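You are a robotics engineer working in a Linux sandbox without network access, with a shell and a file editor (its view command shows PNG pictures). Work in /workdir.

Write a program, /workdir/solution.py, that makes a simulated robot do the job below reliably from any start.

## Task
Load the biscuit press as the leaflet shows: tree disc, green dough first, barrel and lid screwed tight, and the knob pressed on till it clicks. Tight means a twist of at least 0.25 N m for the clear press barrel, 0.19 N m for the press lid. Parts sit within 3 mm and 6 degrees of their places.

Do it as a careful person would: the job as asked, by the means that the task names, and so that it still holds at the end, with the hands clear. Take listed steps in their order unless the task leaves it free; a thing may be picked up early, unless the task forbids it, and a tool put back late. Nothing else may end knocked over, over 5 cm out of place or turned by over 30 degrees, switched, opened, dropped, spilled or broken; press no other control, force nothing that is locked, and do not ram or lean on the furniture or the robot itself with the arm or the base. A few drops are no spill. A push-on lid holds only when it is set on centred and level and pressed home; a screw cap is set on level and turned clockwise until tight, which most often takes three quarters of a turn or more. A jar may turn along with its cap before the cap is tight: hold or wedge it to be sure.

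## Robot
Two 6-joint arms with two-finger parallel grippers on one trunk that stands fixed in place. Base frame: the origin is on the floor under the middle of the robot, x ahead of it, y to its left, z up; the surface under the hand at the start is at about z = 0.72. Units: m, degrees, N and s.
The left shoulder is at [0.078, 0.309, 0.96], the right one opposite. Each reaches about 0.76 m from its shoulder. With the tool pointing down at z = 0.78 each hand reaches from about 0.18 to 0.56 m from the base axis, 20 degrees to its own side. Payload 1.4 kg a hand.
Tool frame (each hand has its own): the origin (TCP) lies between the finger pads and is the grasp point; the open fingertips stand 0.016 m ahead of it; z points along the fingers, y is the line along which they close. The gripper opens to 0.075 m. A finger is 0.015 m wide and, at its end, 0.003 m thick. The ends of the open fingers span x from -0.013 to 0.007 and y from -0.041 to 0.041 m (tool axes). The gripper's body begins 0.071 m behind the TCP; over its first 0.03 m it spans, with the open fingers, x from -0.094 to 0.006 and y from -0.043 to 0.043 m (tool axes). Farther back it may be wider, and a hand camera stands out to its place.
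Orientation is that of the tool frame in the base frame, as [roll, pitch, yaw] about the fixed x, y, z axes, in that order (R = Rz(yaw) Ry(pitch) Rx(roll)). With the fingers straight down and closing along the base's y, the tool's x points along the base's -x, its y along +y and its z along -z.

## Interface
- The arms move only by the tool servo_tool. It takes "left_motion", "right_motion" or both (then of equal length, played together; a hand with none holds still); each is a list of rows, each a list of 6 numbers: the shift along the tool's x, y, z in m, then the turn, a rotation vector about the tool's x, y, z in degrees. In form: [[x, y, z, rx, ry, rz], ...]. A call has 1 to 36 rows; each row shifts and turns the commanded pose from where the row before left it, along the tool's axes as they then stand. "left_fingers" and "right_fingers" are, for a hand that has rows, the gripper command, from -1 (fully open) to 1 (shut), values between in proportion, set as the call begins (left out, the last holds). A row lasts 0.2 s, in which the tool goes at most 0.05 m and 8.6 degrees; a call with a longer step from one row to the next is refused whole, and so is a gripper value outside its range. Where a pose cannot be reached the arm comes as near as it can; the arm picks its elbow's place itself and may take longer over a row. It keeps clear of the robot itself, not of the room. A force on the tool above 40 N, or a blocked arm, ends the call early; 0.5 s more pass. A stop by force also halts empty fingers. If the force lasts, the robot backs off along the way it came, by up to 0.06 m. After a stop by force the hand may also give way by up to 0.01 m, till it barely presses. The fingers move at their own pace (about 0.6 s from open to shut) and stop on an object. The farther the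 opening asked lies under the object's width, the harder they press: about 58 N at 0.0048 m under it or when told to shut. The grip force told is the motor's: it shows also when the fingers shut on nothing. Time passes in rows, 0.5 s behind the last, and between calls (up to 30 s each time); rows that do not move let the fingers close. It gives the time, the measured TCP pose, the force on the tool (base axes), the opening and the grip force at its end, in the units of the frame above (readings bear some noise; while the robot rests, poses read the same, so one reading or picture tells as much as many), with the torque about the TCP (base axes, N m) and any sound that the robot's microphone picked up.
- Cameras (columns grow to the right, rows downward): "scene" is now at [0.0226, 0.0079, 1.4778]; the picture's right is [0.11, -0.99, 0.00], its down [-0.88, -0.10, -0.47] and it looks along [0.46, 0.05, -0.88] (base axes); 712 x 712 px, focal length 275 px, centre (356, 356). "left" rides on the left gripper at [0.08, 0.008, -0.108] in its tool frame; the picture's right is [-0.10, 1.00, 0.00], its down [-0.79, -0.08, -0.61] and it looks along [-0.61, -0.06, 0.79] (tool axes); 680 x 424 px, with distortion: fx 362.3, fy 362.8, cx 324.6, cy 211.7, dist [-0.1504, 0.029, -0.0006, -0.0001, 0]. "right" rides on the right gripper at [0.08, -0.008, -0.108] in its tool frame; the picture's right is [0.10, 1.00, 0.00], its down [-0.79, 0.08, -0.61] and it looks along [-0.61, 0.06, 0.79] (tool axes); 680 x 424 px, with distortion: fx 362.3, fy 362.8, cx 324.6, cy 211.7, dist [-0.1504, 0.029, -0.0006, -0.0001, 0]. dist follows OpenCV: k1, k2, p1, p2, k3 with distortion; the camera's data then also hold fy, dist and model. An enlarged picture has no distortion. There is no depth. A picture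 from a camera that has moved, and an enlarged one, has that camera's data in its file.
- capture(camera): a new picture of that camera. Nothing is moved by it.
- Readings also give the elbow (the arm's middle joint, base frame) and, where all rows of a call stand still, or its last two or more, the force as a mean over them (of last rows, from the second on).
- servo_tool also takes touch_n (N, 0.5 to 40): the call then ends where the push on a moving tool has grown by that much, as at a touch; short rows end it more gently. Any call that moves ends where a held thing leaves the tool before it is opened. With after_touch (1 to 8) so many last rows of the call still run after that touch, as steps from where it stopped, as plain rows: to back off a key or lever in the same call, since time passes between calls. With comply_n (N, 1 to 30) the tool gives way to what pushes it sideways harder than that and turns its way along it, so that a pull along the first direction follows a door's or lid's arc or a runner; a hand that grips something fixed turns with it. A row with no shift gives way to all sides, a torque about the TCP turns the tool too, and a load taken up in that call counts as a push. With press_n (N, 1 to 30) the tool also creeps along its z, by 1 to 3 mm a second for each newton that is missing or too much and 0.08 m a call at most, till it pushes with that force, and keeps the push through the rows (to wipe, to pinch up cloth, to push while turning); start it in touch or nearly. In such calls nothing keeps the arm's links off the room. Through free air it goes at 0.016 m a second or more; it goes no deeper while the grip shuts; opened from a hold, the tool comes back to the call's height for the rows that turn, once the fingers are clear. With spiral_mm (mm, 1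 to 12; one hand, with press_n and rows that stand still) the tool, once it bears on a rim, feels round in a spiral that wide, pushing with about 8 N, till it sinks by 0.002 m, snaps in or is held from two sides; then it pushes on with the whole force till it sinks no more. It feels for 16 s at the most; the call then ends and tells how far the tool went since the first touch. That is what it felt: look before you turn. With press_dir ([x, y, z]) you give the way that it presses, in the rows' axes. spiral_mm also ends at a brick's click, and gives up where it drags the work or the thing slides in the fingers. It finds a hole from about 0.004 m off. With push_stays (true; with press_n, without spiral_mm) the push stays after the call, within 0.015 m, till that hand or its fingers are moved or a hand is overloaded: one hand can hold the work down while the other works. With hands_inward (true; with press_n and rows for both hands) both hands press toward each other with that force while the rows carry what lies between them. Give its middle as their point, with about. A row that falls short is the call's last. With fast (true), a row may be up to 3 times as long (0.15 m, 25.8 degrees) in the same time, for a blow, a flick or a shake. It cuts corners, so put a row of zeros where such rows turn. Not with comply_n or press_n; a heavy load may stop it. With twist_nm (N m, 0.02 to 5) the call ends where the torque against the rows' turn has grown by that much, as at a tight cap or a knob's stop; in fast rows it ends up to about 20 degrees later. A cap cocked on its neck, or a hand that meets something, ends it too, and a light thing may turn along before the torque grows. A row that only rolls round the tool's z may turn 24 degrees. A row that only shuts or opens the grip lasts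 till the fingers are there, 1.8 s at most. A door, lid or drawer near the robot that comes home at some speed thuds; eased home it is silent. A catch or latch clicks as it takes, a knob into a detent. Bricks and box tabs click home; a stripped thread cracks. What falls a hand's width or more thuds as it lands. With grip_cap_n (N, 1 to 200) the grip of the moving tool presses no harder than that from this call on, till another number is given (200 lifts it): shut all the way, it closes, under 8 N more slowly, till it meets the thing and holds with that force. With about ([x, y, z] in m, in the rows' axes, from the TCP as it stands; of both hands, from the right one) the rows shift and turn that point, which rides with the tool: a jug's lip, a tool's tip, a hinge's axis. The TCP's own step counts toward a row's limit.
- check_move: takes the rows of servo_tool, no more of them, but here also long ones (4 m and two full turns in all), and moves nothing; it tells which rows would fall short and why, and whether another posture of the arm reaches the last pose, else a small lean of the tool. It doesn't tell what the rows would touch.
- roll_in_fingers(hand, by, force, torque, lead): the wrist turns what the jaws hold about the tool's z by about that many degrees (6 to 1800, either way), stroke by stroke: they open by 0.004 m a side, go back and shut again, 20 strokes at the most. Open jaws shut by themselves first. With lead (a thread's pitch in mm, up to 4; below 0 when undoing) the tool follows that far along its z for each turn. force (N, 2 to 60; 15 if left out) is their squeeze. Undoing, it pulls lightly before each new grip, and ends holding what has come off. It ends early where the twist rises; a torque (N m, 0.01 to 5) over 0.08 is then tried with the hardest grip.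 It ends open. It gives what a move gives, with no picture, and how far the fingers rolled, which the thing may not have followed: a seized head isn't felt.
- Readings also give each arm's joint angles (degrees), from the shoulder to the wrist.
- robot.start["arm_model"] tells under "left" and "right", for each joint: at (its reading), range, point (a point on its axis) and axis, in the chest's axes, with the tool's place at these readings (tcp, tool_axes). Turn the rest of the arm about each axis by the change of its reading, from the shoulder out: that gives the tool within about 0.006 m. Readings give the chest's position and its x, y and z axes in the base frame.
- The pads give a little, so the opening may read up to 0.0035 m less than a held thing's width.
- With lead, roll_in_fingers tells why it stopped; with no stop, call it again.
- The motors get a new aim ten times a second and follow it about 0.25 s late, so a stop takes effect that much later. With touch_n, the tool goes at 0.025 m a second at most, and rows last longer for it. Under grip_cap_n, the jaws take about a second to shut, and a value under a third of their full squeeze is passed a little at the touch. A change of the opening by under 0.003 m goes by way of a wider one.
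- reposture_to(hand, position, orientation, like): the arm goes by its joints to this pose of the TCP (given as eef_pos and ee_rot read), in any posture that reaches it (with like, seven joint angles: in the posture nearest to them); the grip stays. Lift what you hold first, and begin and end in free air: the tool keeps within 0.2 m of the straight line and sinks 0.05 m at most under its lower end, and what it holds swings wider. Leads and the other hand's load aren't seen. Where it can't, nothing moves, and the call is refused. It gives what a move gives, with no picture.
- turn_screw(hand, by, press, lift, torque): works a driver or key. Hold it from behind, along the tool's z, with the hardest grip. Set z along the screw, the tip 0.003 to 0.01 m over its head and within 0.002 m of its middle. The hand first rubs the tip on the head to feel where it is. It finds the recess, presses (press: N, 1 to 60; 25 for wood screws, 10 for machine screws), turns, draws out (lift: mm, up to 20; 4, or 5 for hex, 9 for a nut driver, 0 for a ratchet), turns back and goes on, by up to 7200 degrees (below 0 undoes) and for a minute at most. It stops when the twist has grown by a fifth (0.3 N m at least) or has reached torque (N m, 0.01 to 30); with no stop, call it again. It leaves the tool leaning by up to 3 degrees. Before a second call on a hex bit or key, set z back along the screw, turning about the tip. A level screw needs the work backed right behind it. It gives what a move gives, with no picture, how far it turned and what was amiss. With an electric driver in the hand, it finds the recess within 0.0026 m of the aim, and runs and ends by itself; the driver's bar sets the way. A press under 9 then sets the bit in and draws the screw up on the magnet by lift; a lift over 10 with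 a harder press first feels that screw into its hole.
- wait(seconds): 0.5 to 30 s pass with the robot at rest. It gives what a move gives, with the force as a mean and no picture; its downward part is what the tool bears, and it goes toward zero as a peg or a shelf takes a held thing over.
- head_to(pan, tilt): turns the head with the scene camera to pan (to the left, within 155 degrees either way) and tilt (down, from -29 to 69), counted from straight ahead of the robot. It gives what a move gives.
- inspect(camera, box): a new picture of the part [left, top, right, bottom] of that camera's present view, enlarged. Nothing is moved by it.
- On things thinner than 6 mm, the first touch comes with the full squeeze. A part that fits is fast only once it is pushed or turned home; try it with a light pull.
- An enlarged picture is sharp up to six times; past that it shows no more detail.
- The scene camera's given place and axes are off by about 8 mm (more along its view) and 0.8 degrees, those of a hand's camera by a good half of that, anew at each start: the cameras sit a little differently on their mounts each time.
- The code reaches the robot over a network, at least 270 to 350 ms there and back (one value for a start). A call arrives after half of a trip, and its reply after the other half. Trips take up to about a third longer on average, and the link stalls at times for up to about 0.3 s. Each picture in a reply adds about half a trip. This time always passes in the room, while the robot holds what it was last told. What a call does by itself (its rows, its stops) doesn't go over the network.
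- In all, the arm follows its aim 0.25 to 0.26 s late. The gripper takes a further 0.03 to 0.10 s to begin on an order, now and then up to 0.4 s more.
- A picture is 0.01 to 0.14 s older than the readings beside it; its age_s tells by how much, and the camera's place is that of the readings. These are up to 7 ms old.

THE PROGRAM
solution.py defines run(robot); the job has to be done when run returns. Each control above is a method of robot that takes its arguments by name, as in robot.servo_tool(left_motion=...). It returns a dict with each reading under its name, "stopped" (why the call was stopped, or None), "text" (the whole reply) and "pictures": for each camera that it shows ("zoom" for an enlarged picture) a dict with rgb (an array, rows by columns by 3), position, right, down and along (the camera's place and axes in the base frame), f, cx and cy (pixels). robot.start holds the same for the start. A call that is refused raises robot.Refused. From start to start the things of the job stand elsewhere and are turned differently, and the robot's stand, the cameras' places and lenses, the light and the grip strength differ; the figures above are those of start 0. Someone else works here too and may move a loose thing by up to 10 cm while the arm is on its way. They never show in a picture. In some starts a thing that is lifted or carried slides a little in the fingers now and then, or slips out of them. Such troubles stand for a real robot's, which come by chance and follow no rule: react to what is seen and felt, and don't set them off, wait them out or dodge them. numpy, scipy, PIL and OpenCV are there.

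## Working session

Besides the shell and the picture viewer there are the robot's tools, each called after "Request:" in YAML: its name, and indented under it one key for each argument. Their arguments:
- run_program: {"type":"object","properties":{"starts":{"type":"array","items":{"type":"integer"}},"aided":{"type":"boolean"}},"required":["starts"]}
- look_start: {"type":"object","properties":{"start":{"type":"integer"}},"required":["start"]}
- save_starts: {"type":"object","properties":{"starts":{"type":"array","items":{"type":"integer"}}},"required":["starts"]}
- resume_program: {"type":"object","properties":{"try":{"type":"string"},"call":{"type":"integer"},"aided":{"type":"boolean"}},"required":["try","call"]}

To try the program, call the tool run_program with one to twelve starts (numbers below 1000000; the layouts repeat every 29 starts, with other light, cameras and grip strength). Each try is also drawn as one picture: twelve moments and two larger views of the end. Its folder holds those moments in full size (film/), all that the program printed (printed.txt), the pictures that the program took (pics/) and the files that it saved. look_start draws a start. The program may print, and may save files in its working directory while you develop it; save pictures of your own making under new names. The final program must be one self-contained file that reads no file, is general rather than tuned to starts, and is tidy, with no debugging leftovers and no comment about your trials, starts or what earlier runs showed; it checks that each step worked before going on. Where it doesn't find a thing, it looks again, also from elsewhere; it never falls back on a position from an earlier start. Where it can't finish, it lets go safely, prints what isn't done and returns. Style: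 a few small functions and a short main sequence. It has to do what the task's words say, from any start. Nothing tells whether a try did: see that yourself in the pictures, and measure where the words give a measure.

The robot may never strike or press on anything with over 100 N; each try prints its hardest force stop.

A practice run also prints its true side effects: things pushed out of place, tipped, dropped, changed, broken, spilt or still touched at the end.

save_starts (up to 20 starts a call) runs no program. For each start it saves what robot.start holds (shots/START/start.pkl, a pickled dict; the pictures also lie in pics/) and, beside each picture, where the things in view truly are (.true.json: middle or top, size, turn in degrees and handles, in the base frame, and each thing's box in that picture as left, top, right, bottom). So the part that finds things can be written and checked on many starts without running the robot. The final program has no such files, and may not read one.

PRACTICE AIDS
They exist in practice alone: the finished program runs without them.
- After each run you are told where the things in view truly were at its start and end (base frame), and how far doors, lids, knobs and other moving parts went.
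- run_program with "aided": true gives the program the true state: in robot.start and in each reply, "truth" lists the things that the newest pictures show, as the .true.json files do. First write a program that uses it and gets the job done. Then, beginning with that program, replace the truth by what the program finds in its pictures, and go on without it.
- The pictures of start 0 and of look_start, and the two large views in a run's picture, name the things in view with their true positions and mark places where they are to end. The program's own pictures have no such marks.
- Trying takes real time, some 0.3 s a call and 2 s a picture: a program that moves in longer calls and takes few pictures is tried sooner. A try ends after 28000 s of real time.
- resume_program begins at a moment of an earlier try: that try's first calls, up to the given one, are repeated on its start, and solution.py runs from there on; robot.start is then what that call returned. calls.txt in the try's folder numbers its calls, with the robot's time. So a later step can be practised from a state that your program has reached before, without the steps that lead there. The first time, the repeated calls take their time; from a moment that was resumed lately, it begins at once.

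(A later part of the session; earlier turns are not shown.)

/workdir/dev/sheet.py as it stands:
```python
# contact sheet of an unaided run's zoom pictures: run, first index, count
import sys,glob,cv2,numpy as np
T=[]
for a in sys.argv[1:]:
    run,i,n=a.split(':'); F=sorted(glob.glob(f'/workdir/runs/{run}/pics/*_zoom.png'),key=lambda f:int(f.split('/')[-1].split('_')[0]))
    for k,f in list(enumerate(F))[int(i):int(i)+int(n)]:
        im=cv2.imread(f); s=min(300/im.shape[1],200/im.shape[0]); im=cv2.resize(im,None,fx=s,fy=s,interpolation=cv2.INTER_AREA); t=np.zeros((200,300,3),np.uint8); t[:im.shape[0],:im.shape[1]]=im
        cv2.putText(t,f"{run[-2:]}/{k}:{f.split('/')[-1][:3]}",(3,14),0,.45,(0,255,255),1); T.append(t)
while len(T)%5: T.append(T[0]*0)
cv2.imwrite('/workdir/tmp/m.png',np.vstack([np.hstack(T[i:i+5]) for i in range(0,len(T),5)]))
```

Request:
run_program:
  starts: [285,286,287,288,289,290,291,292,293,294,295,296]

```text
start 285: the program ran to its end; ended at 765 s after 568 calls; force stops 0; side effects: none; picture: runs/069_start285/film.png
truly, at the start (base frame, m): biscuit press foot middle [0.375, -0.031, 0.733], turned 142.0 degrees; tree disc middle [0.334, 0.455, 0.741], turned -74.0 degrees; green dough roll middle [0.472, 0.242, 0.737], turned 2.0 degrees; cream dough roll middle [0.286, 0.208, 0.737], turned 67.0 degrees; press plunger middle [0.655, -0.016, 0.767], turned 21.0 degrees; clear press barrel middle [0.384, 0.218, 0.769], turned -142.0 degrees; press lid middle [0.485, 0.132, 0.728], turned 93.0 degrees; plunger knob middle [0.499, -0.021, 0.733], turned 70.0 degrees; star disc middle [0.356, 0.378, 0.741], turned -74.0 degrees; disc holder middle [0.334, 0.455, 0.73], turned 16.0 degrees; dough board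 middle [0.51, 0.41, 0.724], turned 0.0 degrees
truly, at the end (base frame, m): biscuit press foot middle [0.322, -0.022, 0.733], turned 52.0 degrees; tree disc middle [0.322, -0.023, 0.735], turned 43.0 degrees; green dough roll middle [0.322, -0.023, 0.754], turned -105.0 degrees; cream dough roll middle [0.323, -0.021, 0.788], turned 14.0 degrees; press plunger middle [0.322, -0.022, 0.852], turned 21.0 degrees; clear press barrel middle [0.322, -0.022, 0.786], turned -103.0 degrees; press lid middle [0.322, -0.022, 0.834], turned 167.0 degrees; plunger knob middle [0.322, -0.022, 0.899], turned 101.0 degrees; heart disc middle [0.311, 0.532, 0.741], turned -74.0 degrees; disc holder middle [0.333, 0.455, 0.73], turned 16.0 degrees; star disc middle [0.356, 0.378, 0.741], turned -74.0 degrees; icing pen pack middle [0.4, -0.74, 0.75], turned -95.0 degrees; dough board middle [0.51, 0.41, 0.724], turned 0.0 degrees; sprinkle tin middle [0.31, -0.78, 0.753], turned -90.0 degrees; ginger star pack middle [0.495, -0.745, 0.753], turned -86.0 degrees; red pizza box inner wall middle [0.41, -0.856, 0.741], turned to -0.0 degrees (shut 90.0, open 0.0)
truly, parts that move: red pizza box inner wall turns from 90 (shut) to 0 (open) degrees: -0 at the start, -0 to -0 on the way, -0 at the end
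done

start 286: the program ran to its end; ended at 791 s after 554 calls; force stops 0; side effects: none; picture: runs/069_start286/film.png
truly, at the start (base frame, m): biscuit press foot middle [0.489, -0.333, 0.733], turned -77.0 degrees; tree disc middle [0.354, 0.11, 0.741], turned -88.0 degrees; green dough roll middle [0.468, 0.191, 0.737], turned -68.0 degrees; cream dough roll middle [0.472, -0.214, 0.737], turned 29.0 degrees; press plunger middle [0.388, -0.129, 0.767], turned 46.0 degrees; clear press barrel middle [0.677, 0.134, 0.769], turned 9.0 degrees; press lid middle [0.579, 0.003, 0.728], turned -27.0 degrees; plunger knob middle [0.653, -0.324, 0.733], turned 158.0 degrees; star disc middle [0.358, 0.03, 0.741], turned -88.0 degrees; disc holder middle [0.354, 0.11, 0.73], turned 2.0 degrees; heart disc middle [0.351, 0.19, 0.741], turned -88.0 degrees; dough board middle [0.56, 0.16, 0.724], turned 0.0 degrees
truly, at the end (base frame, m): biscuit press foot middle [0.399, -0.066, 0.733], turned -147.0 degrees; tree disc middle [0.399, -0.067, 0.735], turned 88.0 degrees; green dough roll middle [0.4, -0.066, 0.754], turned -156.0 degrees; cream dough roll middle [0.4, -0.067, 0.788], turned 4.0 degrees; press plunger middle [0.4, -0.066, 0.852], turned -7.0 degrees; clear press barrel middle [0.399, -0.066, 0.786], turned -57.0 degrees; press lid middle [0.399, -0.066, 0.834], turned 67.0 degrees; plunger knob middle [0.4, -0.066, 0.899], turned -142.0 degrees; heart disc middle [0.351, 0.19, 0.741], turned -88.0 degrees
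done

start 287: the program ran to its end; ended at 759 s after 554 calls; force stops 0; side effects: none; picture: runs/069_start287/film.png
truly, at the start (base frame, m): biscuit press foot middle [0.568, -0.238, 0.733], turned -92.0 degrees; tree disc middle [0.297, 0.123, 0.741], turned -99.0 degrees; green dough roll middle [0.523, 0.201, 0.745], turned -63.0 degrees; cream dough roll middle [0.614, 0.133, 0.741], turned 58.0 degrees; press plunger middle [0.563, -0.02, 0.767], turned 42.0 degrees; clear press barrel middle [0.292, -0.169, 0.769], turned -97.0 degrees; press lid middle [0.415, 0.058, 0.728], turned 9.0 degrees; plunger knob middle [0.476, -0.185, 0.733], turned -165.0 degrees; star disc middle [0.284, 0.044, 0.741], turned -99.0 degrees; disc holder middle [0.297, 0.123, 0.73], turned -9.0 degrees; heart disc middle [0.31, 0.202, 0.741], turned -99.0 degrees; dough board middle [0.549, 0.206, 0.724], turned 7.0 degrees; leaflet middle [0.752, 0.078, 0.853], turned -89.0 degrees
truly, at the end (base frame, m): biscuit press foot middle [0.353, -0.072, 0.733], turned -96.0 degrees; tree disc middle [0.353, -0.073, 0.735], turned -169.0 degrees; green dough roll middle [0.353, -0.071, 0.754], turned -156.0 degrees; cream dough roll middle [0.355, -0.073, 0.788], turned -54.0 degrees; press plunger middle [0.353, -0.073, 0.852], turned 19.0 degrees; clear press barrel middle [0.353, -0.072, 0.786], turned -39.0 degrees; press lid middle [0.353, -0.072, 0.834], turned 169.0 degrees; plunger knob middle [0.353, -0.073, 0.899], turned -125.0 degrees; heart disc middle [0.31, 0.202, 0.741], turned -99.0 degrees
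there is no room to grip the cream dough roll
done

start 288: the program ran to its end; ended at 816 s after 604 calls; force stops 0; side effects: none; picture: runs/069_start288/film.png
truly, at the start (base frame, m): biscuit press foot middle [0.338, -0.261, 0.733], turned -33.0 degrees; tree disc middle [0.387, 0.118, 0.741], turned -82.0 degrees; green dough roll middle [0.239, 0.074, 0.737], turned 164.0 degrees; cream dough roll middle [0.528, -0.007, 0.738], turned 5.0 degrees; press plunger middle [0.432, -0.183, 0.767], turned 134.0 degrees; clear press barrel middle [0.462, -0.46, 0.769], turned 65.0 degrees; press lid middle [0.337, -0.14, 0.728], turned 119.0 degrees; plunger knob middle [0.472, -0.311, 0.733], turned 177.0 degrees; star disc middle [0.398, 0.038, 0.741], turned -82.0 degrees; disc holder middle [0.387, 0.118, 0.73], turned 8.0 degrees; heart disc middle [0.376, 0.197, 0.741], turned -82.0 degrees; dough board middle [0.514, 0.112, 0.724], turned 4.0 degrees
truly, at the end (base frame, m): biscuit press foot middle [0.377, -0.075, 0.733], turned 141.0 degrees; tree disc middle [0.376, -0.075, 0.735], turned 178.0 degrees; green dough roll middle [0.376, -0.077, 0.754], turned 154.0 degrees; cream dough roll middle [0.377, -0.077, 0.788], turned 141.0 degrees; press plunger middle [0.378, -0.075, 0.852], turned 103.0 degrees; clear press barrel middle [0.377, -0.075, 0.786], turned -135.0 degrees; press lid middle [0.377, -0.075, 0.834], turned -118.0 degrees; plunger knob middle [0.378, -0.075, 0.899], turned -133.0 degrees; heart disc middle [0.376, 0.197, 0.741], turned -82.0 degrees
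stopped in row 7 (right hand): the held thing left the tool; the commanded pose is now the measured one
stopped in row 12 (left hand): the held thing left the tool; the commanded pose is now the measured one
done

start 289: the program ran to its end; ended at 858 s after 603 calls; force stops 0; side effects: none; picture: runs/069_start289/film.png
truly, at the start (base frame, m): biscuit press foot middle [0.502, -0.113, 0.733], turned -125.0 degrees; tree disc middle [0.431, 0.19, 0.741], turned -95.0 degrees; green dough roll middle [0.502, 0.038, 0.737], turned -19.0 degrees; cream dough roll middle [0.592, 0.25, 0.745], turned 31.0 degrees; press plunger middle [0.409, -0.106, 0.767], turned -139.0 degrees; clear press barrel middle [0.614, -0.035, 0.769], turned 133.0 degrees; press lid middle [0.334, -0.224, 0.728], turned -48.0 degrees; plunger knob middle [0.549, -0.21, 0.733], turned 42.0 degrees; heart disc middle [0.438, 0.269, 0.741], turned -95.0 degrees; disc holder middle [0.431, 0.19, 0.73], turned -5.0 degrees; star disc middle [0.424, 0.11, 0.741], turned -95.0 degrees
truly, at the end (base frame, m): biscuit press foot middle [0.3, -0.031, 0.733], turned 116.0 degrees; tree disc middle [0.301, -0.03, 0.735], turned 138.0 degrees; green dough roll middle [0.301, -0.031, 0.754], turned -112.0 degrees; cream dough roll middle [0.3, -0.031, 0.788], turned -96.0 degrees; press plunger middle [0.301, -0.031, 0.852], turned -152.0 degrees; clear press barrel middle [0.3, -0.031, 0.786], turned -164.0 degrees; press lid middle [0.3, -0.031, 0.834], turned 138.0 degrees; plunger knob middle [0.301, -0.031, 0.899], turned 106.0 degrees; heart disc middle [0.438, 0.269, 0.741], turned -95.0 degrees; disc holder middle [0.431, 0.19, 0.73], turned -5.0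 degrees
done

start 290: the program ran to its end; ended at 841 s after 586 calls; force stops 0; side effects: none; picture: runs/069_start290/film.png
truly, at the start (base frame, m): biscuit press foot middle [0.324, -0.14, 0.733], turned 167.0 degrees; tree disc middle [0.372, 0.242, 0.741], turned -126.0 degrees; green dough roll middle [0.544, 0.133, 0.742], turned -103.0 degrees; cream dough roll middle [0.529, 0.413, 0.737], turned -5.0 degrees; press plunger middle [0.479, -0.059, 0.767], turned 107.0 degrees; clear press barrel middle [0.653, 0.164, 0.769], turned -2.0 degrees; press lid middle [0.633, -0.205, 0.728], turned -23.0 degrees; plunger knob middle [0.693, 0.071, 0.733], turned 35.0 degrees; heart disc middle [0.419, 0.307, 0.741], turned -126.0 degrees; disc holder middle [0.372, 0.242, 0.73], turned -36.0 degrees; star disc middle [0.325, 0.177, 0.741], turned -126.0 degrees; dough board middle [0.556, 0.231, 0.724], turned 3.0 degrees
truly, at the end (base frame, m): biscuit press foot middle [0.323, -0.013, 0.733], turned -5.0 degrees; tree disc middle [0.323, -0.013, 0.735], turned -22.0 degrees; green dough roll middle [0.323, -0.013, 0.754], turned -153.0 degrees; cream dough roll middle [0.322, -0.012, 0.788], turned -146.0 degrees; press plunger middle [0.323, -0.013, 0.852], turned 106.0 degrees; clear press barrel middle [0.323, -0.013, 0.786], turned -67.0 degrees; press lid middle [0.323, -0.013, 0.834], turned 172.0 degrees; plunger knob middle [0.323, -0.013, 0.899], turned -24.0 degrees; heart disc middle [0.419, 0.307, 0.741], turned -126.0 degrees; disc holder middle [0.372, 0.242, 0.73], turned -36.0 degrees; star disc middle [0.325, 0.178, 0.741], turned -126.0 degrees; dough board middle [0.556, 0.231, 0.724], turned 3.0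 degrees
done

start 291: the program ran to its end; ended at 735 s after 552 calls; force stops 0; side effects: none; picture: runs/069_start291/film.png
truly, at the start (base frame, m): biscuit press foot middle [0.413, 0.009, 0.733], turned -49.0 degrees; tree disc middle [0.365, 0.343, 0.741], turned -101.0 degrees; green dough roll middle [0.68, 0.175, 0.737], turned -79.0 degrees; cream dough roll middle [0.695, 0.377, 0.737], turned 17.0 degrees; press plunger middle [0.506, 0.097, 0.767], turned 123.0 degrees; clear press barrel middle [0.536, -0.056, 0.769], turned -134.0 degrees; press lid middle [0.47, 0.177, 0.728], turned 81.0 degrees; plunger knob middle [0.274, -0.21, 0.733], turned 170.0 degrees; star disc middle [0.349, 0.265, 0.741], turned -101.0 degrees; disc holder middle [0.365, 0.343, 0.73], turned -11.0 degrees; heart disc middle [0.381, 0.422, 0.741], turned -101.0 degrees; dough board middle [0.56, 0.31, 0.724], turned 0.0 degrees
truly, at the end (base frame, m): biscuit press foot middle [0.331, 0.013, 0.733], turned -164.0 degrees; tree disc middle [0.331, 0.013, 0.735], turned 45.0 degrees; green dough roll middle [0.33, 0.015, 0.754], turned 167.0 degrees; cream dough roll middle [0.329, 0.013, 0.788], turned -128.0 degrees; press plunger middle [0.332, 0.014, 0.852], turned 18.0 degrees; clear press barrel middle [0.331, 0.013, 0.786], turned -74.0 degrees; press lid middle [0.331, 0.013, 0.834], turned 148.0 degrees; plunger knob middle [0.332, 0.014, 0.899], turned 171.0 degrees; heart disc middle [0.381, 0.422, 0.741], turned -101.0 degrees; disc holder middle [0.365, 0.343, 0.73], turned -11.0 degrees; star disc middle [0.349, 0.265, 0.741], turned -101.0 degrees; dough board middle [0.56, 0.31, 0.724], turned 0.0 degrees; icing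 pen pack middle [0.45, -0.84, 0.75], turned -95.0 degrees; sprinkle tin middle [0.36, -0.88, 0.753], turned -90.0 degrees
stopped in row 9 (right hand): the held thing left the tool; the commanded pose is now the measured one
done

start 292: the program ran to its end; ended at 824 s after 618 calls; force stops 0; side effects: none; picture: runs/069_start292/film.png
truly, at the start (base frame, m): biscuit press foot middle [0.473, 0.039, 0.733], turned 33.0 degrees; tree disc middle [0.508, 0.219, 0.741], turned -89.0 degrees; green dough roll middle [0.385, 0.173, 0.737], turned 141.0 degrees; cream dough roll middle [0.703, -0.068, 0.737], turned 10.0 degrees; press plunger middle [0.57, -0.088, 0.767], turned -177.0 degrees; clear press barrel middle [0.702, 0.193, 0.769], turned 52.0 degrees; press lid middle [0.531, -0.163, 0.728], turned 143.0 degrees; plunger knob middle [0.625, -0.189, 0.733], turned -12.0 degrees; star disc middle [0.51, 0.139, 0.741], turned -89.0 degrees; disc holder middle [0.508, 0.219, 0.73], turned 1.0 degrees; heart disc middle [0.506, 0.299, 0.741], turned -89.0 degrees; dough board middle [0.61, 0.21, 0.724], turned 0.0 degrees
truly, at the end (base frame, m): biscuit press foot middle [0.323, 0.022, 0.733], turned -88.0 degrees; tree disc middle [0.323, 0.022, 0.735], turned -171.0 degrees; green dough roll middle [0.324, 0.023, 0.754], turned 45.0 degrees; cream dough roll middle [0.322, 0.023, 0.788], turned 8.0 degrees; press plunger middle [0.324, 0.022, 0.852], turned 173.0 degrees; clear press barrel middle [0.323, 0.022, 0.786], turned 122.0 degrees; press lid middle [0.323, 0.022, 0.834], turned -42.0 degrees; plunger knob middle [0.324, 0.022, 0.899], turned 61.0 degrees; heart disc middle [0.506, 0.299, 0.741], turned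 -89.0 degrees; disc holder middle [0.508, 0.219, 0.73], turned 1.0 degrees
the cream dough roll is not seen where it should be
done

start 293: the program ran to its end; ended at 763 s after 564 calls; force stops 0; side effects: none; picture: runs/069_start293/film.png
truly, at the start (base frame, m): biscuit press foot middle [0.343, 0.131, 0.733], turned -151.0 degrees; tree disc middle [0.316, 0.344, 0.741], turned -119.0 degrees; green dough roll middle [0.484, 0.151, 0.737], turned 41.0 degrees; cream dough roll middle [0.493, 0.088, 0.737], turned -12.0 degrees; press plunger middle [0.628, 0.193, 0.767], turned 85.0 degrees; clear press barrel middle [0.524, 0.025, 0.769], turned -89.0 degrees; press lid middle [0.581, -0.196, 0.728], turned 151.0 degrees; plunger knob middle [0.451, -0.123, 0.733], turned 80.0 degrees; star disc middle [0.277, 0.274, 0.741], turned -119.0 degrees; disc holder middle [0.316, 0.344, 0.73], turned -29.0 degrees; heart disc middle [0.354, 0.415, 0.741], turned -119.0 degrees; dough board middle [0.51, 0.31, 0.724], turned 0.0 degrees; icing pen pack middle [0.4, -0.84, 0.75], turned -95.0 degrees; ginger star pack middle [0.495, -0.845, 0.753], turned -86.0 degrees
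truly, at the end (base frame, m): biscuit press foot middle [0.33, 0.017, 0.733], turned 87.0 degrees; tree disc middle [0.33, 0.017, 0.735], turned 45.0 degrees; green dough roll middle [0.329, 0.015, 0.754], turned -149.0 degrees; cream dough roll middle [0.329, 0.016, 0.788], turned -89.0 degrees; press plunger middle [0.33, 0.017, 0.852], turned -29.0 degrees; clear press barrel middle [0.33, 0.017, 0.786], turned -73.0 degrees; press lid middle [0.33, 0.017, 0.834], turned -28.0 degrees; plunger knob middle [0.33, 0.017, 0.899], turned 128.0 degrees; heart disc middle [0.354, 0.415, 0.741], turned -119.0 degrees; disc holder middle [0.315, 0.345, 0.73], turned -29.0 degrees; star disc middle [0.277, 0.275, 0.741], turned -119.0 degrees; dough board middle [0.51, 0.31, 0.724], turned 0.0 degrees; icing pen pack middle [0.4, -0.84, 0.75], turned -95.0 degrees; sprinkle tin middle [0.31, -0.88, 0.753], turned -90.0 degrees; ginger star pack middle [0.495, -0.845, 0.753], turned -86.0 degrees
done

start 294: the program ran to its end; ended at 1015 s after 718 calls; force stops 0; side effects: none; picture: runs/069_start294/film.png
truly, at the start (base frame, m): biscuit press foot middle [0.48, -0.143, 0.733], turned -148.0 degrees; tree disc middle [0.66, 0.073, 0.741], turned -135.0 degrees; green dough roll middle [0.594, -0.075, 0.737], turned 109.0 degrees; cream dough roll middle [0.519, 0.049, 0.737], turned 55.0 degrees; press plunger middle [0.499, -0.264, 0.767], turned 116.0 degrees; clear press barrel middle [0.405, -0.027, 0.769], turned -84.0 degrees; press lid middle [0.463, -0.432, 0.728], turned 17.0 degrees; plunger knob middle [0.308, -0.101, 0.733], turned -43.0 degrees
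truly, at the end (base frame, m): biscuit press foot middle [0.362, 0.104, 0.733], turned 140.0 degrees; tree disc middle [0.363, 0.105, 0.735], turned 123.0 degrees; green dough roll middle [0.363, 0.104, 0.754], turned 83.0 degrees; cream dough roll middle [0.362, 0.105, 0.788], turned 9.0 degrees; press plunger middle [0.363, 0.105, 0.852], turned 114.0 degrees; clear press barrel middle [0.362, 0.104, 0.786], turned -85.0 degrees; press lid middle [0.362, 0.104, 0.834], turned -126.0 degrees; plunger knob middle [0.363, 0.105, 0.899], turned -33.0 degrees
stopped in row 11 (left hand): the held thing left the tool; the commanded pose is now the measured one
the press barrel is the other way round
stopped in row 8 (left hand): the held thing left the tool; the commanded pose is now the measured one
the press barrel is the other way round
the green dough roll has slipped
stopped in row 1 (right hand): the held thing left the tool; the commanded pose is now the measured one
done

start 295: the program ran to its end; ended at 718 s after 538 calls; force stops 0; side effects: none; picture: runs/069_start295/film.png
truly, at the start (base frame, m): biscuit press foot middle [0.576, -0.007, 0.733], turned -17.0 degrees; tree disc middle [0.393, 0.197, 0.741], turned -88.0 degrees; green dough roll middle [0.328, 0.016, 0.737], turned 12.0 degrees; cream dough roll middle [0.449, 0.011, 0.737], turned -118.0 degrees; press plunger middle [0.446, -0.21, 0.767], turned -56.0 degrees; clear press barrel middle [0.343, -0.196, 0.769], turned 33.0 degrees; press lid middle [0.412, -0.376, 0.728], turned 42.0 degrees; plunger knob middle [0.547, -0.114, 0.733], turned 81.0 degrees; star disc middle [0.396, 0.117, 0.741], turned -88.0 degrees; disc holder middle [0.393,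 0.197, 0.73], turned 2.0 degrees; heart disc middle [0.391, 0.277, 0.741], turned -88.0 degrees; dough board middle [0.51, 0.16, 0.724], turned 0.0 degrees; leaflet middle [0.783, -0.165, 0.853], turned -88.0 degrees
truly, at the end (base frame, m): biscuit press foot middle [0.346, -0.093, 0.733], turned -156.0 degrees; tree disc middle [0.347, -0.093, 0.735], turned 172.0 degrees; green dough roll middle [0.346, -0.094, 0.754], turned -55.0 degrees; cream dough roll middle [0.347, -0.095, 0.788], turned -136.0 degrees; press plunger middle [0.346, -0.093, 0.852], turned -86.0 degrees; clear press barrel middle [0.346, -0.093, 0.786], turned 134.0 degrees; press lid middle [0.346, -0.093, 0.834], turned -131.0 degrees; plunger knob middle [0.346, -0.093, 0.899], turned 110.0 degrees; heart disc middle [0.391, 0.277, 0.741], turned -88.0 degrees; disc holder middle [0.393, 0.197, 0.73], turned 2.0 degrees
done

start 296: the program ran to its end; ended at 811 s after 549 calls; force stops 0; side effects: none; picture: runs/069_start296/film.png
truly, at the start (base frame, m): biscuit press foot middle [0.45, -0.323, 0.733], turned -86.0 degrees; tree disc middle [0.345, 0.102, 0.741], turned -74.0 degrees; green dough roll middle [0.645, 0.095, 0.737], turned -12.0 degrees; cream dough roll middle [0.55, 0.121, 0.745], turned 132.0 degrees; press plunger middle [0.652, -0.06, 0.767], turned 3.0 degrees; clear press barrel middle [0.413, -0.13, 0.769], turned -160.0 degrees; press lid middle [0.518, -0.136, 0.728], turned 87.0 degrees; plunger knob middle [0.584, -0.286, 0.733], turned 10.0 degrees; heart disc middle [0.323, 0.179, 0.741], turned -74.0 degrees; dough board middle [0.517, 0.141, 0.724], turned -7.0 degrees; disc holder middle [0.345, 0.102, 0.73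], turned 16.0 degrees; star disc middle [0.367, 0.025, 0.741], turned -74.0 degrees
truly, at the end (base frame, m): biscuit press foot middle [0.313, -0.084, 0.733], turned -82.0 degrees; tree disc middle [0.314, -0.084, 0.735], turned 179.0 degrees; green dough roll middle [0.313, -0.084, 0.754], turned -123.0 degrees; cream dough roll middle [0.312, -0.084, 0.788], turned 33.0 degrees; press plunger middle [0.313, -0.084, 0.852], turned 46.0 degrees; clear press barrel middle [0.313, -0.084, 0.786], turned -39.0 degrees; press lid middle [0.313, -0.084, 0.834], turned -97.0 degrees; plunger knob middle [0.313, -0.084, 0.899], turned 91.0 degrees; heart disc middle [0.323, 0.179, 0.741], turned -74.0 degrees
done
```

```bash
cd /workdir; A=""; for s in 285 286 287 288 289 290 291 292 293 294 295 296; do n=$(ls runs/069_start$s/pics/*_zoom.png | wc -l); A="$A 069_start$s:$((n-1)):1"; done; python3 dev/sheet.py $A; cmp solution.py runs/069_start296/solution.py && echo same
```

```text
same
```

View /workdir/tmp/m.png

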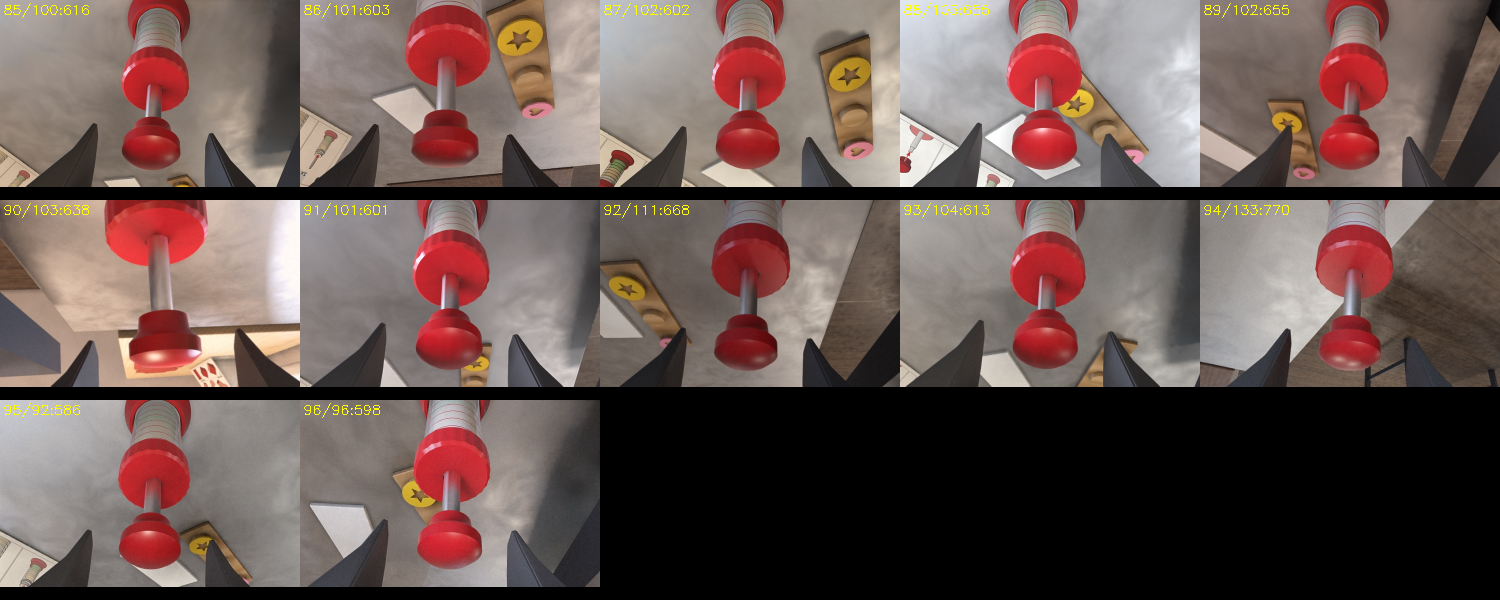

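Request:
run_program:
  starts: [297,298,299,300,301,302,303,304,305,306,307,308]

```text
start 297: the program ran to its end; ended at 796 s after 572 calls; force stops 0; side effects: none; picture: runs/070_start297/film.png
truly, at the start (base frame, m): biscuit press foot middle [0.508, -0.095, 0.733], turned -117.0 degrees; tree disc middle [0.388, 0.111, 0.741], turned -110.0 degrees; green dough roll middle [0.5, -0.206, 0.737], turned 25.0 degrees; cream dough roll middle [0.613, -0.107, 0.737], turned 169.0 degrees; press plunger middle [0.5, -0.295, 0.767], turned 157.0 degrees; clear press barrel middle [0.62, -0.47, 0.769], turned -100.0 degrees; press lid middle [0.384, -0.059, 0.728], turned -173.0 degrees; plunger knob middle [0.392, -0.437, 0.733], turned -161.0 degrees; star disc middle [0.361, 0.035, 0.741], turned -110.0 degrees; disc holder middle [0.388, 0.111, 0.73], turned -20.0 degrees; heart disc middle [0.415, 0.186, 0.741], turned -110.0 degrees; dough board middle [0.56, 0.11, 0.724], turned 0.0 degrees
truly, at the end (base frame, m): biscuit press foot middle [0.368, -0.189, 0.733], turned 131.0 degrees; tree disc middle [0.368, -0.189, 0.735], turned 116.0 degrees; green dough roll middle [0.366, -0.188, 0.754], turned -52.0 degrees; cream dough roll middle [0.369, -0.19, 0.788], turned 144.0 degrees; press plunger middle [0.369, -0.189, 0.852], turned 145.0 degrees; clear press barrel middle [0.368, -0.189, 0.786], turned -82.0 degrees; press lid middle [0.368, -0.189, 0.834], turned -34.0 degrees; plunger knob middle [0.369, -0.189, 0.899], turned -68.0 degrees; heart disc middle [0.415, 0.186, 0.741], turned -110.0 degrees
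the plunger knob is not where it seemed to be
done

start 298: the program ran to its end; ended at 761 s after 560 calls; force stops 0; side effects: none; picture: runs/070_start298/film.png
truly, at the start (base frame, m): biscuit press foot middle [0.498, -0.196, 0.733], turned -82.0 degrees; tree disc middle [0.453, 0.2, 0.741], turned -97.0 degrees; green dough roll middle [0.338, 0.013, 0.737], turned -128.0 degrees; cream dough roll middle [0.331, -0.059, 0.737], turned -109.0 degrees; press plunger middle [0.367, -0.166, 0.767], turned -155.0 degrees; clear press barrel middle [0.519, -0.042, 0.769], turned 34.0 degrees; press lid middle [0.651, -0.319, 0.728], turned 132.0 degrees; plunger knob middle [0.4, -0.257, 0.733], turned -6.0 degrees; heart disc middle [0.464, 0.279, 0.741], turned -97.0 degrees; disc holder middle [0.453, 0.2, 0.73], turned -7.0 degrees; star disc middle [0.443, 0.121, 0.741], turned -97.0 degrees; dough board middle [0.56, 0.16, 0.724], turned 0.0 degrees
truly, at the end (base frame, m): biscuit press foot middle [0.312, 0.121, 0.733], turned -152.0 degrees; tree disc middle [0.312, 0.121, 0.735], turned -159.0 degrees; cream dough roll middle [0.311, 0.122, 0.788], turned 165.0 degrees; press plunger middle [0.312, 0.121, 0.852], turned 131.0 degrees; clear press barrel middle [0.312, 0.121, 0.786], turned 169.0 degrees; press lid middle [0.312, 0.121, 0.834], turned -14.0 degrees; plunger knob middle [0.312, 0.121, 0.899], turned 76.0 degrees; heart disc middle [0.463, 0.279, 0.741], turned -97.0 degrees; disc holder middle [0.453, 0.2, 0.73], turned -7.0 degrees
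the press lid is not seen where it should be
done

start 299: the program ran to its end; ended at 837 s after 576 calls; force stops 0; side effects: none; picture: runs/070_start299/film.png
truly, at the start (base frame, m): biscuit press foot middle [0.534, -0.188, 0.733], turned 39.0 degrees; tree disc middle [0.458, 0.356, 0.741], turned -116.0 degrees; green dough roll middle [0.563, 0.013, 0.737], turned -44.0 degrees; cream dough roll middle [0.67, 0.127, 0.737], turned -10.0 degrees; press plunger middle [0.474, -0.012, 0.767], turned -88.0 degrees; clear press barrel middle [0.586, 0.144, 0.769], turned -141.0 degrees; press lid middle [0.468, 0.154, 0.728], turned 82.0 degrees; plunger knob middle [0.492, 0.079, 0.733], turned 152.0 degrees; heart disc middle [0.493, 0.428, 0.741], turned -116.0 degrees; disc holder middle [0.458, 0.356, 0.73], turned -26.0 degrees; star disc middle [0.423, 0.284, 0.741], turned -116.0 degrees; dough board middle [0.61, 0.31, 0.724], turned 0.0 degrees
truly, at the end (base frame, m): biscuit press foot middle [0.323, 0.023, 0.733], turned -22.0 degrees; tree disc middle [0.323, 0.023, 0.735], turned 51.0 degrees; green dough roll middle [0.321, 0.023, 0.754], turned -47.0 degrees; cream dough roll middle [0.324, 0.023, 0.788], turned -109.0 degrees; press plunger middle [0.323, 0.023, 0.852], turned -164.0 degrees; clear press barrel middle [0.323, 0.023, 0.786], turned -84.0 degrees; press lid middle [0.323, 0.023, 0.834], turned 180.0 degrees; plunger knob middle [0.323, 0.023, 0.899], turned 112.0 degrees; heart disc middle [0.492, 0.428, 0.741], turned -116.0 degrees; disc holder middle [0.458, 0.356, 0.73], turned -26.0 degrees; star disc middle [0.423, 0.284, 0.741], turned -116.0 degrees; dough board middle [0.61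, 0.31, 0.724], turned 0.0 degrees; icing pen pack middle [0.5, -0.84, 0.75], turned -95.0 degrees; sprinkle tin middle [0.41, -0.88, 0.753], turned -90.0 degrees
done

start 300: the program ran to its end; ended at 739 s after 540 calls; force stops 0; side effects: none; picture: runs/070_start300/film.png
truly, at the start (base frame, m): biscuit press foot middle [0.494, -0.274, 0.733], turned 147.0 degrees; tree disc middle [0.395, 0.206, 0.741], turned -102.0 degrees; green dough roll middle [0.611, 0.163, 0.737], turned 137.0 degrees; cream dough roll middle [0.394, -0.159, 0.737], turned -83.0 degrees; press plunger middle [0.335, -0.429, 0.767], turned 162.0 degrees; clear press barrel middle [0.256, -0.338, 0.769], turned 59.0 degrees; press lid middle [0.457, -0.059, 0.728], turned -58.0 degrees; plunger knob middle [0.334, -0.03, 0.733], turned -99.0 degrees; heart disc middle [0.411, 0.284, 0.741], turned -102.0 degrees; disc holder middle [0.395, 0.206, 0.73], turned -12.0 degrees; star disc middle [0.379, 0.128, 0.741], turned -102.0 degrees; dough board middle [0.51, 0.16, 0.724], turned 0.0 degrees; leaflet middle [0.696, -0.145, 0.853], turned -84.0 degrees
truly, at the end (base frame, m): biscuit press foot middle [0.356, -0.107, 0.733], turned -7.0 degrees; tree disc middle [0.356, -0.106, 0.735], turned -143.0 degrees; green dough roll middle [0.357, -0.105, 0.754], turned 33.0 degrees; cream dough roll middle [0.357, -0.106, 0.788], turned -88.0 degrees; press plunger middle [0.357, -0.106, 0.852], turned -175.0 degrees; clear press barrel middle [0.356, -0.107, 0.786], turned 91.0 degrees; press lid middle [0.356, -0.107, 0.834], turned 37.0 degrees; plunger knob middle [0.357, -0.106, 0.899], turned -94.0 degrees; heart disc middle [0.408, 0.285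, 0.741], turned -101.0 degrees; disc holder middle [0.393, 0.206, 0.73], turned -11.0 degrees; star disc middle [0.377, 0.128, 0.741], turned -101.0 degrees
the plunger knob has slipped
stopped in row 1 (left hand): the held thing left the tool; the commanded pose is now the measured one
done

start 301: the program ran to its end; ended at 756 s after 529 calls; force stops 0; side effects: none; picture: runs/070_start301/film.png
truly, at the start (base frame, m): biscuit press foot middle [0.348, -0.154, 0.733], turned 93.0 degrees; tree disc middle [0.365, 0.176, 0.741], turned -66.0 degrees; green dough roll middle [0.623, 0.073, 0.737], turned -51.0 degrees; cream dough roll middle [0.576, 0.271, 0.745], turned 20.0 degrees; press plunger middle [0.631, -0.175, 0.767], turned 131.0 degrees; clear press barrel middle [0.444, -0.155, 0.769], turned -86.0 degrees; press lid middle [0.524, -0.136, 0.728], turned 69.0 degrees; plunger knob middle [0.42, 0.013, 0.733], turned 119.0 degrees; star disc middle [0.398, 0.104, 0.741], turned -66.0 degrees; disc holder middle [0.365, 0.176, 0.73], turned 24.0 degrees; heart disc middle [0.332, 0.249, 0.741], turned -66.0 degrees; dough board middle [0.569, 0.243, 0.724], turned 8.0 degrees
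truly, at the end (base frame, m): biscuit press foot middle [0.303, -0.027, 0.733], turned 8.0 degrees; tree disc middle [0.303, -0.027, 0.735], turned -162.0 degrees; green dough roll middle [0.303, -0.025, 0.754], turned -165.0 degrees; cream dough roll middle [0.302, -0.027, 0.788], turned -106.0 degrees; press plunger middle [0.303, -0.026, 0.852], turned 146.0 degrees; clear press barrel middle [0.303, -0.027, 0.786], turned 19.0 degrees; press lid middle [0.303, -0.027, 0.834], turned -110.0 degrees; plunger knob middle [0.303, -0.026, 0.899], turned 135.0 degrees; heart disc middle [0.332, 0.249, 0.741], turned -66.0 degrees; disc holder middle [0.365, 0.176, 0.73], turned 24.0 degrees; dough board middle [0.569, 0.243, 0.724], turned 8.0 degrees
done

start 302: the program ran to its end; ended at 759 s after 562 calls; force stops 0; side effects: none; picture: runs/070_start302/film.png
truly, at the start (base frame, m): biscuit press foot middle [0.519, -0.124, 0.733], turned -9.0 degrees; tree disc middle [0.417, 0.333, 0.741], turned -84.0 degrees; green dough roll middle [0.617, 0.285, 0.745], turned -98.0 degrees; cream dough roll middle [0.218, 0.162, 0.737], turned -164.0 degrees; press plunger middle [0.317, 0.193, 0.767], turned 40.0 degrees; clear press barrel middle [0.467, -0.246, 0.769], turned 32.0 degrees; press lid middle [0.523, 0.035, 0.728], turned 111.0 degrees; plunger knob middle [0.369, 0.104, 0.733], turned 15.0 degrees; star disc middle [0.425, 0.253, 0.741], turned -84.0 degrees; disc holder middle [0.417, 0.333, 0.73], turned 6.0 degrees; heart disc middle [0.409, 0.412, 0.741], turned -84.0 degrees; dough board middle [0.602, 0.285, 0.724], turned -21.0 degrees
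truly, at the end (base frame, m): biscuit press foot middle [0.374, -0.054, 0.733], turned -86.0 degrees; tree disc middle [0.375, -0.054, 0.735], turned 47.0 degrees; green dough roll middle [0.374, -0.056, 0.754], turned 170.0 degrees; cream dough roll middle [0.373, -0.055, 0.788], turned 155.0 degrees; press plunger middle [0.375, -0.054, 0.852], turned -14.0 degrees; clear press barrel middle [0.374, -0.054, 0.786], turned 136.0 degrees; press lid middle [0.374, -0.054, 0.834], turned -141.0 degrees; plunger knob middle [0.375, -0.054, 0.899], turned -14.0 degrees; heart disc middle [0.408, 0.413, 0.741], turned -85.0 degrees; disc holder middle [0.416, 0.333, 0.73], turned 5.0 degrees; star disc middle [0.423, 0.253, 0.741], turned -84.0 degrees; icing pen pack middle [0.4, -0.84, 0.75], turned -95.0 degrees; dough board middle [0.602, 0.285, 0.724], turned -21.0 degrees; sprinkle tin middle [0.31, -0.88, 0.753], turned -90.0 degrees; ginger star pack middle [0.495, -0.845, 0.753], turned -86.0 degrees
done

start 303: the program ran to its end; ended at 967 s after 664 calls; force stops 0; side effects: none; picture: runs/070_start303/film.png
truly, at the start (base frame, m): biscuit press foot middle [0.408, -0.017, 0.733], turned -158.0 degrees; tree disc middle [0.335, 0.218, 0.741], turned -64.0 degrees; green dough roll middle [0.593, 0.203, 0.742], turned 1.0 degrees; cream dough roll middle [0.54, -0.038, 0.737], turned -111.0 degrees; press plunger middle [0.527, -0.168, 0.767], turned -73.0 degrees; clear press barrel middle [0.642, -0.268, 0.769], turned 179.0 degrees; press lid middle [0.238, -0.016, 0.728], turned -43.0 degrees; plunger knob middle [0.426, -0.108, 0.733], turned -98.0 degrees; star disc middle [0.369, 0.146, 0.741], turned -64.0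 degrees; disc holder middle [0.335, 0.218, 0.73], turned 26.0 degrees; heart disc middle [0.3, 0.29, 0.741], turned -64.0 degrees; dough board middle [0.552, 0.163, 0.724], turned 29.0 degrees; leaflet middle [0.756, 0.016, 0.853], turned -93.0 degrees
truly, at the end (base frame, m): biscuit press foot middle [0.353, 0.04, 0.733], turned 93.0 degrees; tree disc middle [0.353, 0.04, 0.735], turned -158.0 degrees; green dough roll middle [0.353, 0.039, 0.754], turned -126.0 degrees; cream dough roll middle [0.351, 0.039, 0.788], turned -137.0 degrees; press plunger middle [0.353, 0.04, 0.852], turned -93.0 degrees; clear press barrel middle [0.353, 0.04, 0.786], turned -40.0 degrees; press lid middle [0.353, 0.04, 0.834], turned 93.0 degrees; plunger knob middle [0.353, 0.04, 0.899], turned -78.0 degrees; heart disc middle [0.3, 0.29, 0.741], turned -64.0 degrees; disc holder middle [0.335, 0.218, 0.73], turned 26.0 degrees; star disc middle [0.369, 0.146, 0.741], turned -64.0 degrees
the press lid is not where it seemed to be
there is no room to grip the press lid
there is no room to grip the press lid
there is no room to grip the press lid
there is no room to grip the press lid
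done

start 304: the program ran to its end; ended at 1008 s after 645 calls; force stops 0; side effects: none; picture: runs/070_start304/film.png
truly, at the start (base frame, m): biscuit press foot middle [0.541, 0.042, 0.733], turned 163.0 degrees; tree disc middle [0.4, 0.22, 0.741], turned -58.0 degrees; green dough roll middle [0.712, 0.281, 0.737], turned 55.0 degrees; cream dough roll middle [0.645, -0.044, 0.737], turned 102.0 degrees; press plunger middle [0.535, -0.381, 0.767], turned 96.0 degrees; clear press barrel middle [0.652, -0.173, 0.769], turned 163.0 degrees; press lid middle [0.406, -0.178, 0.728], turned 29.0 degrees; plunger knob middle [0.557, -0.173, 0.733], turned 152.0 degrees; star disc middle [0.443, 0.152, 0.741], turned -58.0 degrees; disc holder middle [0.4, 0.22, 0.73], turned 32.0 degrees; heart disc middle [0.358, 0.288, 0.741], turned -58.0 degrees; dough board middle [0.61, 0.21, 0.724], turned 0.0 degrees
truly, at the end (base frame, m): biscuit press foot middle [0.372, 0.025, 0.733], turned -3.0 degrees; tree disc middle [0.373, 0.026, 0.735], turned -162.0 degrees; green dough roll middle [0.372, 0.024, 0.754], turned -69.0 degrees; cream dough roll middle [0.373, 0.023, 0.788], turned 94.0 degrees; press plunger middle [0.372, 0.025, 0.852], turned 113.0 degrees; clear press barrel middle [0.372, 0.025, 0.786], turned 165.0 degrees; press lid middle [0.372, 0.025, 0.834], turned -165.0 degrees; plunger knob middle [0.372, 0.025, 0.899], turned -156.0 degrees; heart disc middle [0.358, 0.288, 0.741], turned -58.0 degrees; disc holder middle [0.4, 0.22, 0.73], turned 32.0 degrees; star disc middle [0.443, 0.152, 0.741], turned -58.0 degrees
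stopped in row 8 (left hand): the held thing left the tool; the commanded pose is now the measured one
stopped in row 11 (right hand): the held thing left the tool; the commanded pose is now the measured one
done

start 305: the program ran to its end; ended at 867 s after 623 calls; force stops 0; side effects: none; picture: runs/070_start305/film.png
truly, at the start (base frame, m): biscuit press foot middle [0.48, 0.144, 0.733], turned -148.0 degrees; tree disc middle [0.278, 0.161, 0.741], turned -61.0 degrees; green dough roll middle [0.412, 0.215, 0.737], turned -75.0 degrees; cream dough roll middle [0.213, 0.34, 0.737], turned 154.0 degrees; press plunger middle [0.607, -0.042, 0.767], turned -93.0 degrees; clear press barrel middle [0.426, 0.071, 0.769], turned 51.0 degrees; press lid middle [0.53, 0.265, 0.728], turned -113.0 degrees; plunger knob middle [0.598, 0.184, 0.733], turned -36.0 degrees; star disc middle [0.317, 0.091, 0.741], turned -61.0 degrees; heart disc middle [0.24, 0.231, 0.741], turned -61.0 degrees; disc holder middle [0.278, 0.161, 0.73], turned 29.0 degrees; dough board middle [0.354, 0.368, 0.724], turned 45.0 degrees; leaflet middle [0.623, 0.506, 0.853], turned -47.0 degrees
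truly, at the end (base frame, m): biscuit press foot middle [0.368, -0.088, 0.733], turned 48.0 degrees; tree disc middle [0.368, -0.088, 0.735], turned -144.0 degrees; green dough roll middle [0.369, -0.088, 0.754], turned -163.0 degrees; cream dough roll middle [0.369, -0.087, 0.788], turned 119.0 degrees; press plunger middle [0.369, -0.089, 0.852], turned -140.0 degrees; clear press barrel middle [0.368, -0.088, 0.786], turned 96.0 degrees; press lid middle [0.368, -0.088, 0.834], turned -40.0 degrees; plunger knob middle [0.369, -0.089, 0.899], turned -99.0 degrees; dough board middle [0.354, 0.368, 0.724], turned 45.0 degrees; leaflet middle [0.623, 0.506, 0.853], turned -47.0 degrees; heart disc middle [0.24, 0.231, 0.741], turned -61.0 degrees; disc holder middle [0.278, 0.161, 0.73], turned 29.0 degrees
the cream dough roll is not where it was
done

start 306: the program ran to its end; ended at 798 s after 556 calls; force stops 0; side effects: none; picture: runs/070_start306/film.png
truly, at the start (base frame, m): biscuit press foot middle [0.403, 0.056, 0.733], turned -32.0 degrees; tree disc middle [0.42, 0.419, 0.741], turned -92.0 degrees; green dough roll middle [0.52, 0.229, 0.737], turned 67.0 degrees; cream dough roll middle [0.212, 0.32, 0.737], turned -97.0 degrees; press plunger middle [0.504, -0.046, 0.767], turned 88.0 degrees; clear press barrel middle [0.336, 0.208, 0.769], turned -102.0 degrees; press lid middle [0.583, 0.131, 0.728], turned 134.0 degrees; plunger knob middle [0.439, 0.149, 0.733], turned -179.0 degrees; star disc middle [0.417, 0.339, 0.741], turned -92.0 degrees; disc holder middle [0.42, 0.419, 0.73], turned -2.0 degrees; dough board middle [0.51, 0.41, 0.724], turned 0.0 degrees; heart disc middle [0.423, 0.499, 0.741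], turned -92.0 degrees
truly, at the end (base frame, m): biscuit press foot middle [0.327, 0.005, 0.733], turned -148.0 degrees; tree disc middle [0.327, 0.005, 0.735], turned 57.0 degrees; green dough roll middle [0.326, 0.004, 0.754], turned -42.0 degrees; cream dough roll middle [0.327, 0.004, 0.788], turned 148.0 degrees; press plunger middle [0.327, 0.005, 0.852], turned 76.0 degrees; clear press barrel middle [0.327, 0.005, 0.786], turned -61.0 degrees; press lid middle [0.327, 0.005, 0.834], turned -163.0 degrees; plunger knob middle [0.327, 0.005, 0.899], turned 129.0 degrees; heart disc middle [0.423, 0.499, 0.741], turned -92.0 degrees; disc holder middle [0.42, 0.419, 0.73], turned -2.0 degrees; star disc middle [0.417, 0.339, 0.741], turned -92.0 degrees; dough board middle [0.51, 0.41, 0.724], turned 0.0 degrees; icing pen pack middle [0.4, -0.74, 0.75], turned -95.0 degrees; sprinkle tin middle [0.31, -0.78, 0.753], turned -90.0 degrees; ginger star pack middle [0.495, -0.745, 0.753], turned -86.0 degrees; red pizza box inner wall middle [0.41, -0.856, 0.741], turned to -0.0 degrees (shut 90.0, open 0.0)
truly, parts that move: red pizza box inner wall turns from 90 (shut) to 0 (open) degrees: -0 at the start, -0 to -0 on the way, -0 at the end
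done

start 307: the program ran to its end; ended at 709 s after 510 calls; force stops 0; side effects: none; picture: runs/070_start307/film.png
truly, at the start (base frame, m): biscuit press foot middle [0.339, -0.074, 0.733], turned 114.0 degrees; tree disc middle [0.362, 0.112, 0.741], turned -88.0 degrees; green dough roll middle [0.591, 0.33, 0.737], turned -99.0 degrees; cream dough roll middle [0.544, 0.235, 0.745], turned 83.0 degrees; press plunger middle [0.609, -0.127, 0.767], turned -174.0 degrees; clear press barrel middle [0.53, -0.107, 0.769], turned 108.0 degrees; press lid middle [0.486, -0.25, 0.728], turned -139.0 degrees; plunger knob middle [0.469, 0.024, 0.733], turned 121.0 degrees; heart disc middle [0.359, 0.192, 0.741], turned -88.0 degrees; disc holder middle [0.362, 0.112, 0.73], turned 2.0 degrees; star disc middle [0.366, 0.032, 0.741], turned -88.0 degrees; dough board middle [0.534, 0.191, 0.724], turned 24.0 degrees
truly, at the end (base frame, m): biscuit press foot middle [0.323, -0.078, 0.733], turned 10.0 degrees; tree disc middle [0.324, -0.078, 0.735], turned 177.0 degrees; green dough roll middle [0.322, -0.078, 0.754], turned 143.0 degrees; cream dough roll middle [0.324, -0.076, 0.788], turned -16.0 degrees; press plunger middle [0.324, -0.077, 0.852], turned -177.0 degrees; clear press barrel middle [0.323, -0.078, 0.786], turned -87.0 degrees; press lid middle [0.323, -0.078, 0.834], turned 35.0 degrees; plunger knob middle [0.324, -0.077, 0.899], turned 118.0 degrees; heart disc middle [0.359, 0.192, 0.741], turned -88.0 degrees
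there is no room to grip the press barrel
the press barrel is not where it was
there is no room to grip the press barrel
done

start 308: the program ran to its end; ended at 797 s after 551 calls; force stops 0; side effects: none; picture: runs/070_start308/film.png
truly, at the start (base frame, m): biscuit press foot middle [0.498, -0.321, 0.733], turned -38.0 degrees; tree disc middle [0.334, 0.107, 0.741], turned -121.0 degrees; green dough roll middle [0.324, 0.339, 0.737], turned 20.0 degrees; cream dough roll middle [0.51, 0.028, 0.737], turned 146.0 degrees; press plunger middle [0.454, -0.13, 0.767], turned 6.0 degrees; clear press barrel middle [0.622, -0.259, 0.769], turned -165.0 degrees; press lid middle [0.34, -0.126, 0.728], turned 52.0 degrees; plunger knob middle [0.557, -0.117, 0.733], turned 29.0 degrees; star disc middle [0.293, 0.039, 0.741], turned -121.0 degrees; disc holder middle [0.334, 0.107, 0.73], turned -31.0 degrees; heart disc middle [0.376, 0.176, 0.741], turned -121.0 degrees; dough board middle [0.51, 0.21, 0.724], turned 0.0 degrees
truly, at the end (base frame, m): biscuit press foot middle [0.346, -0.049, 0.733], turned -58.0 degrees; tree disc middle [0.347, -0.049, 0.735], turned -156.0 degrees; green dough roll middle [0.346, -0.051, 0.754], turned -83.0 degrees; cream dough roll middle [0.348, -0.049, 0.788], turned 68.0 degrees; press plunger middle [0.347, -0.049, 0.852], turned -10.0 degrees; clear press barrel middle [0.346, -0.049, 0.786], turned -13.0 degrees; press lid middle [0.346, -0.049, 0.834], turned 173.0 degrees; plunger knob middle [0.347, -0.049, 0.899], turned 69.0 degrees; heart disc middle [0.375, 0.176, 0.741], turned -121.0 degrees; dough board middle [0.51, 0.21, 0.724], turned 0.0 degrees
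done
```

```bash
cd /workdir; cmp solution.py runs/070_start308/solution.py && cmp solution.py runs/069_start285/solution.py && echo "same file as in the last 24 tries"; grep -nE "\bopen\(|pickle|truth|imwrite|imread|TODO" solution.py; grep -n "print(" solution.py; grep -cE "left the tool|has slipped" runs/069_*/printed.txt runs/070_*/printed.txt | grep -v ":0"; n=$(ls runs/070_start298/pics/*_zoom.png | wc -l); echo $n; python3 dev/sheet.py 070_start298:42:25 070_start298:$((n-5)):5
```

```text
same file as in the last 24 tries
1485:        print(trouble)
1520:    print("not done: " + ", ".join(f"{step.__name__} {shape.name}" for step, shape in steps) if steps else "done")
runs/069_start288/printed.txt:2
runs/069_start291/printed.txt:1
runs/069_start294/printed.txt:4
runs/070_start300/printed.txt:2
runs/070_start304/printed.txt:2
103
```

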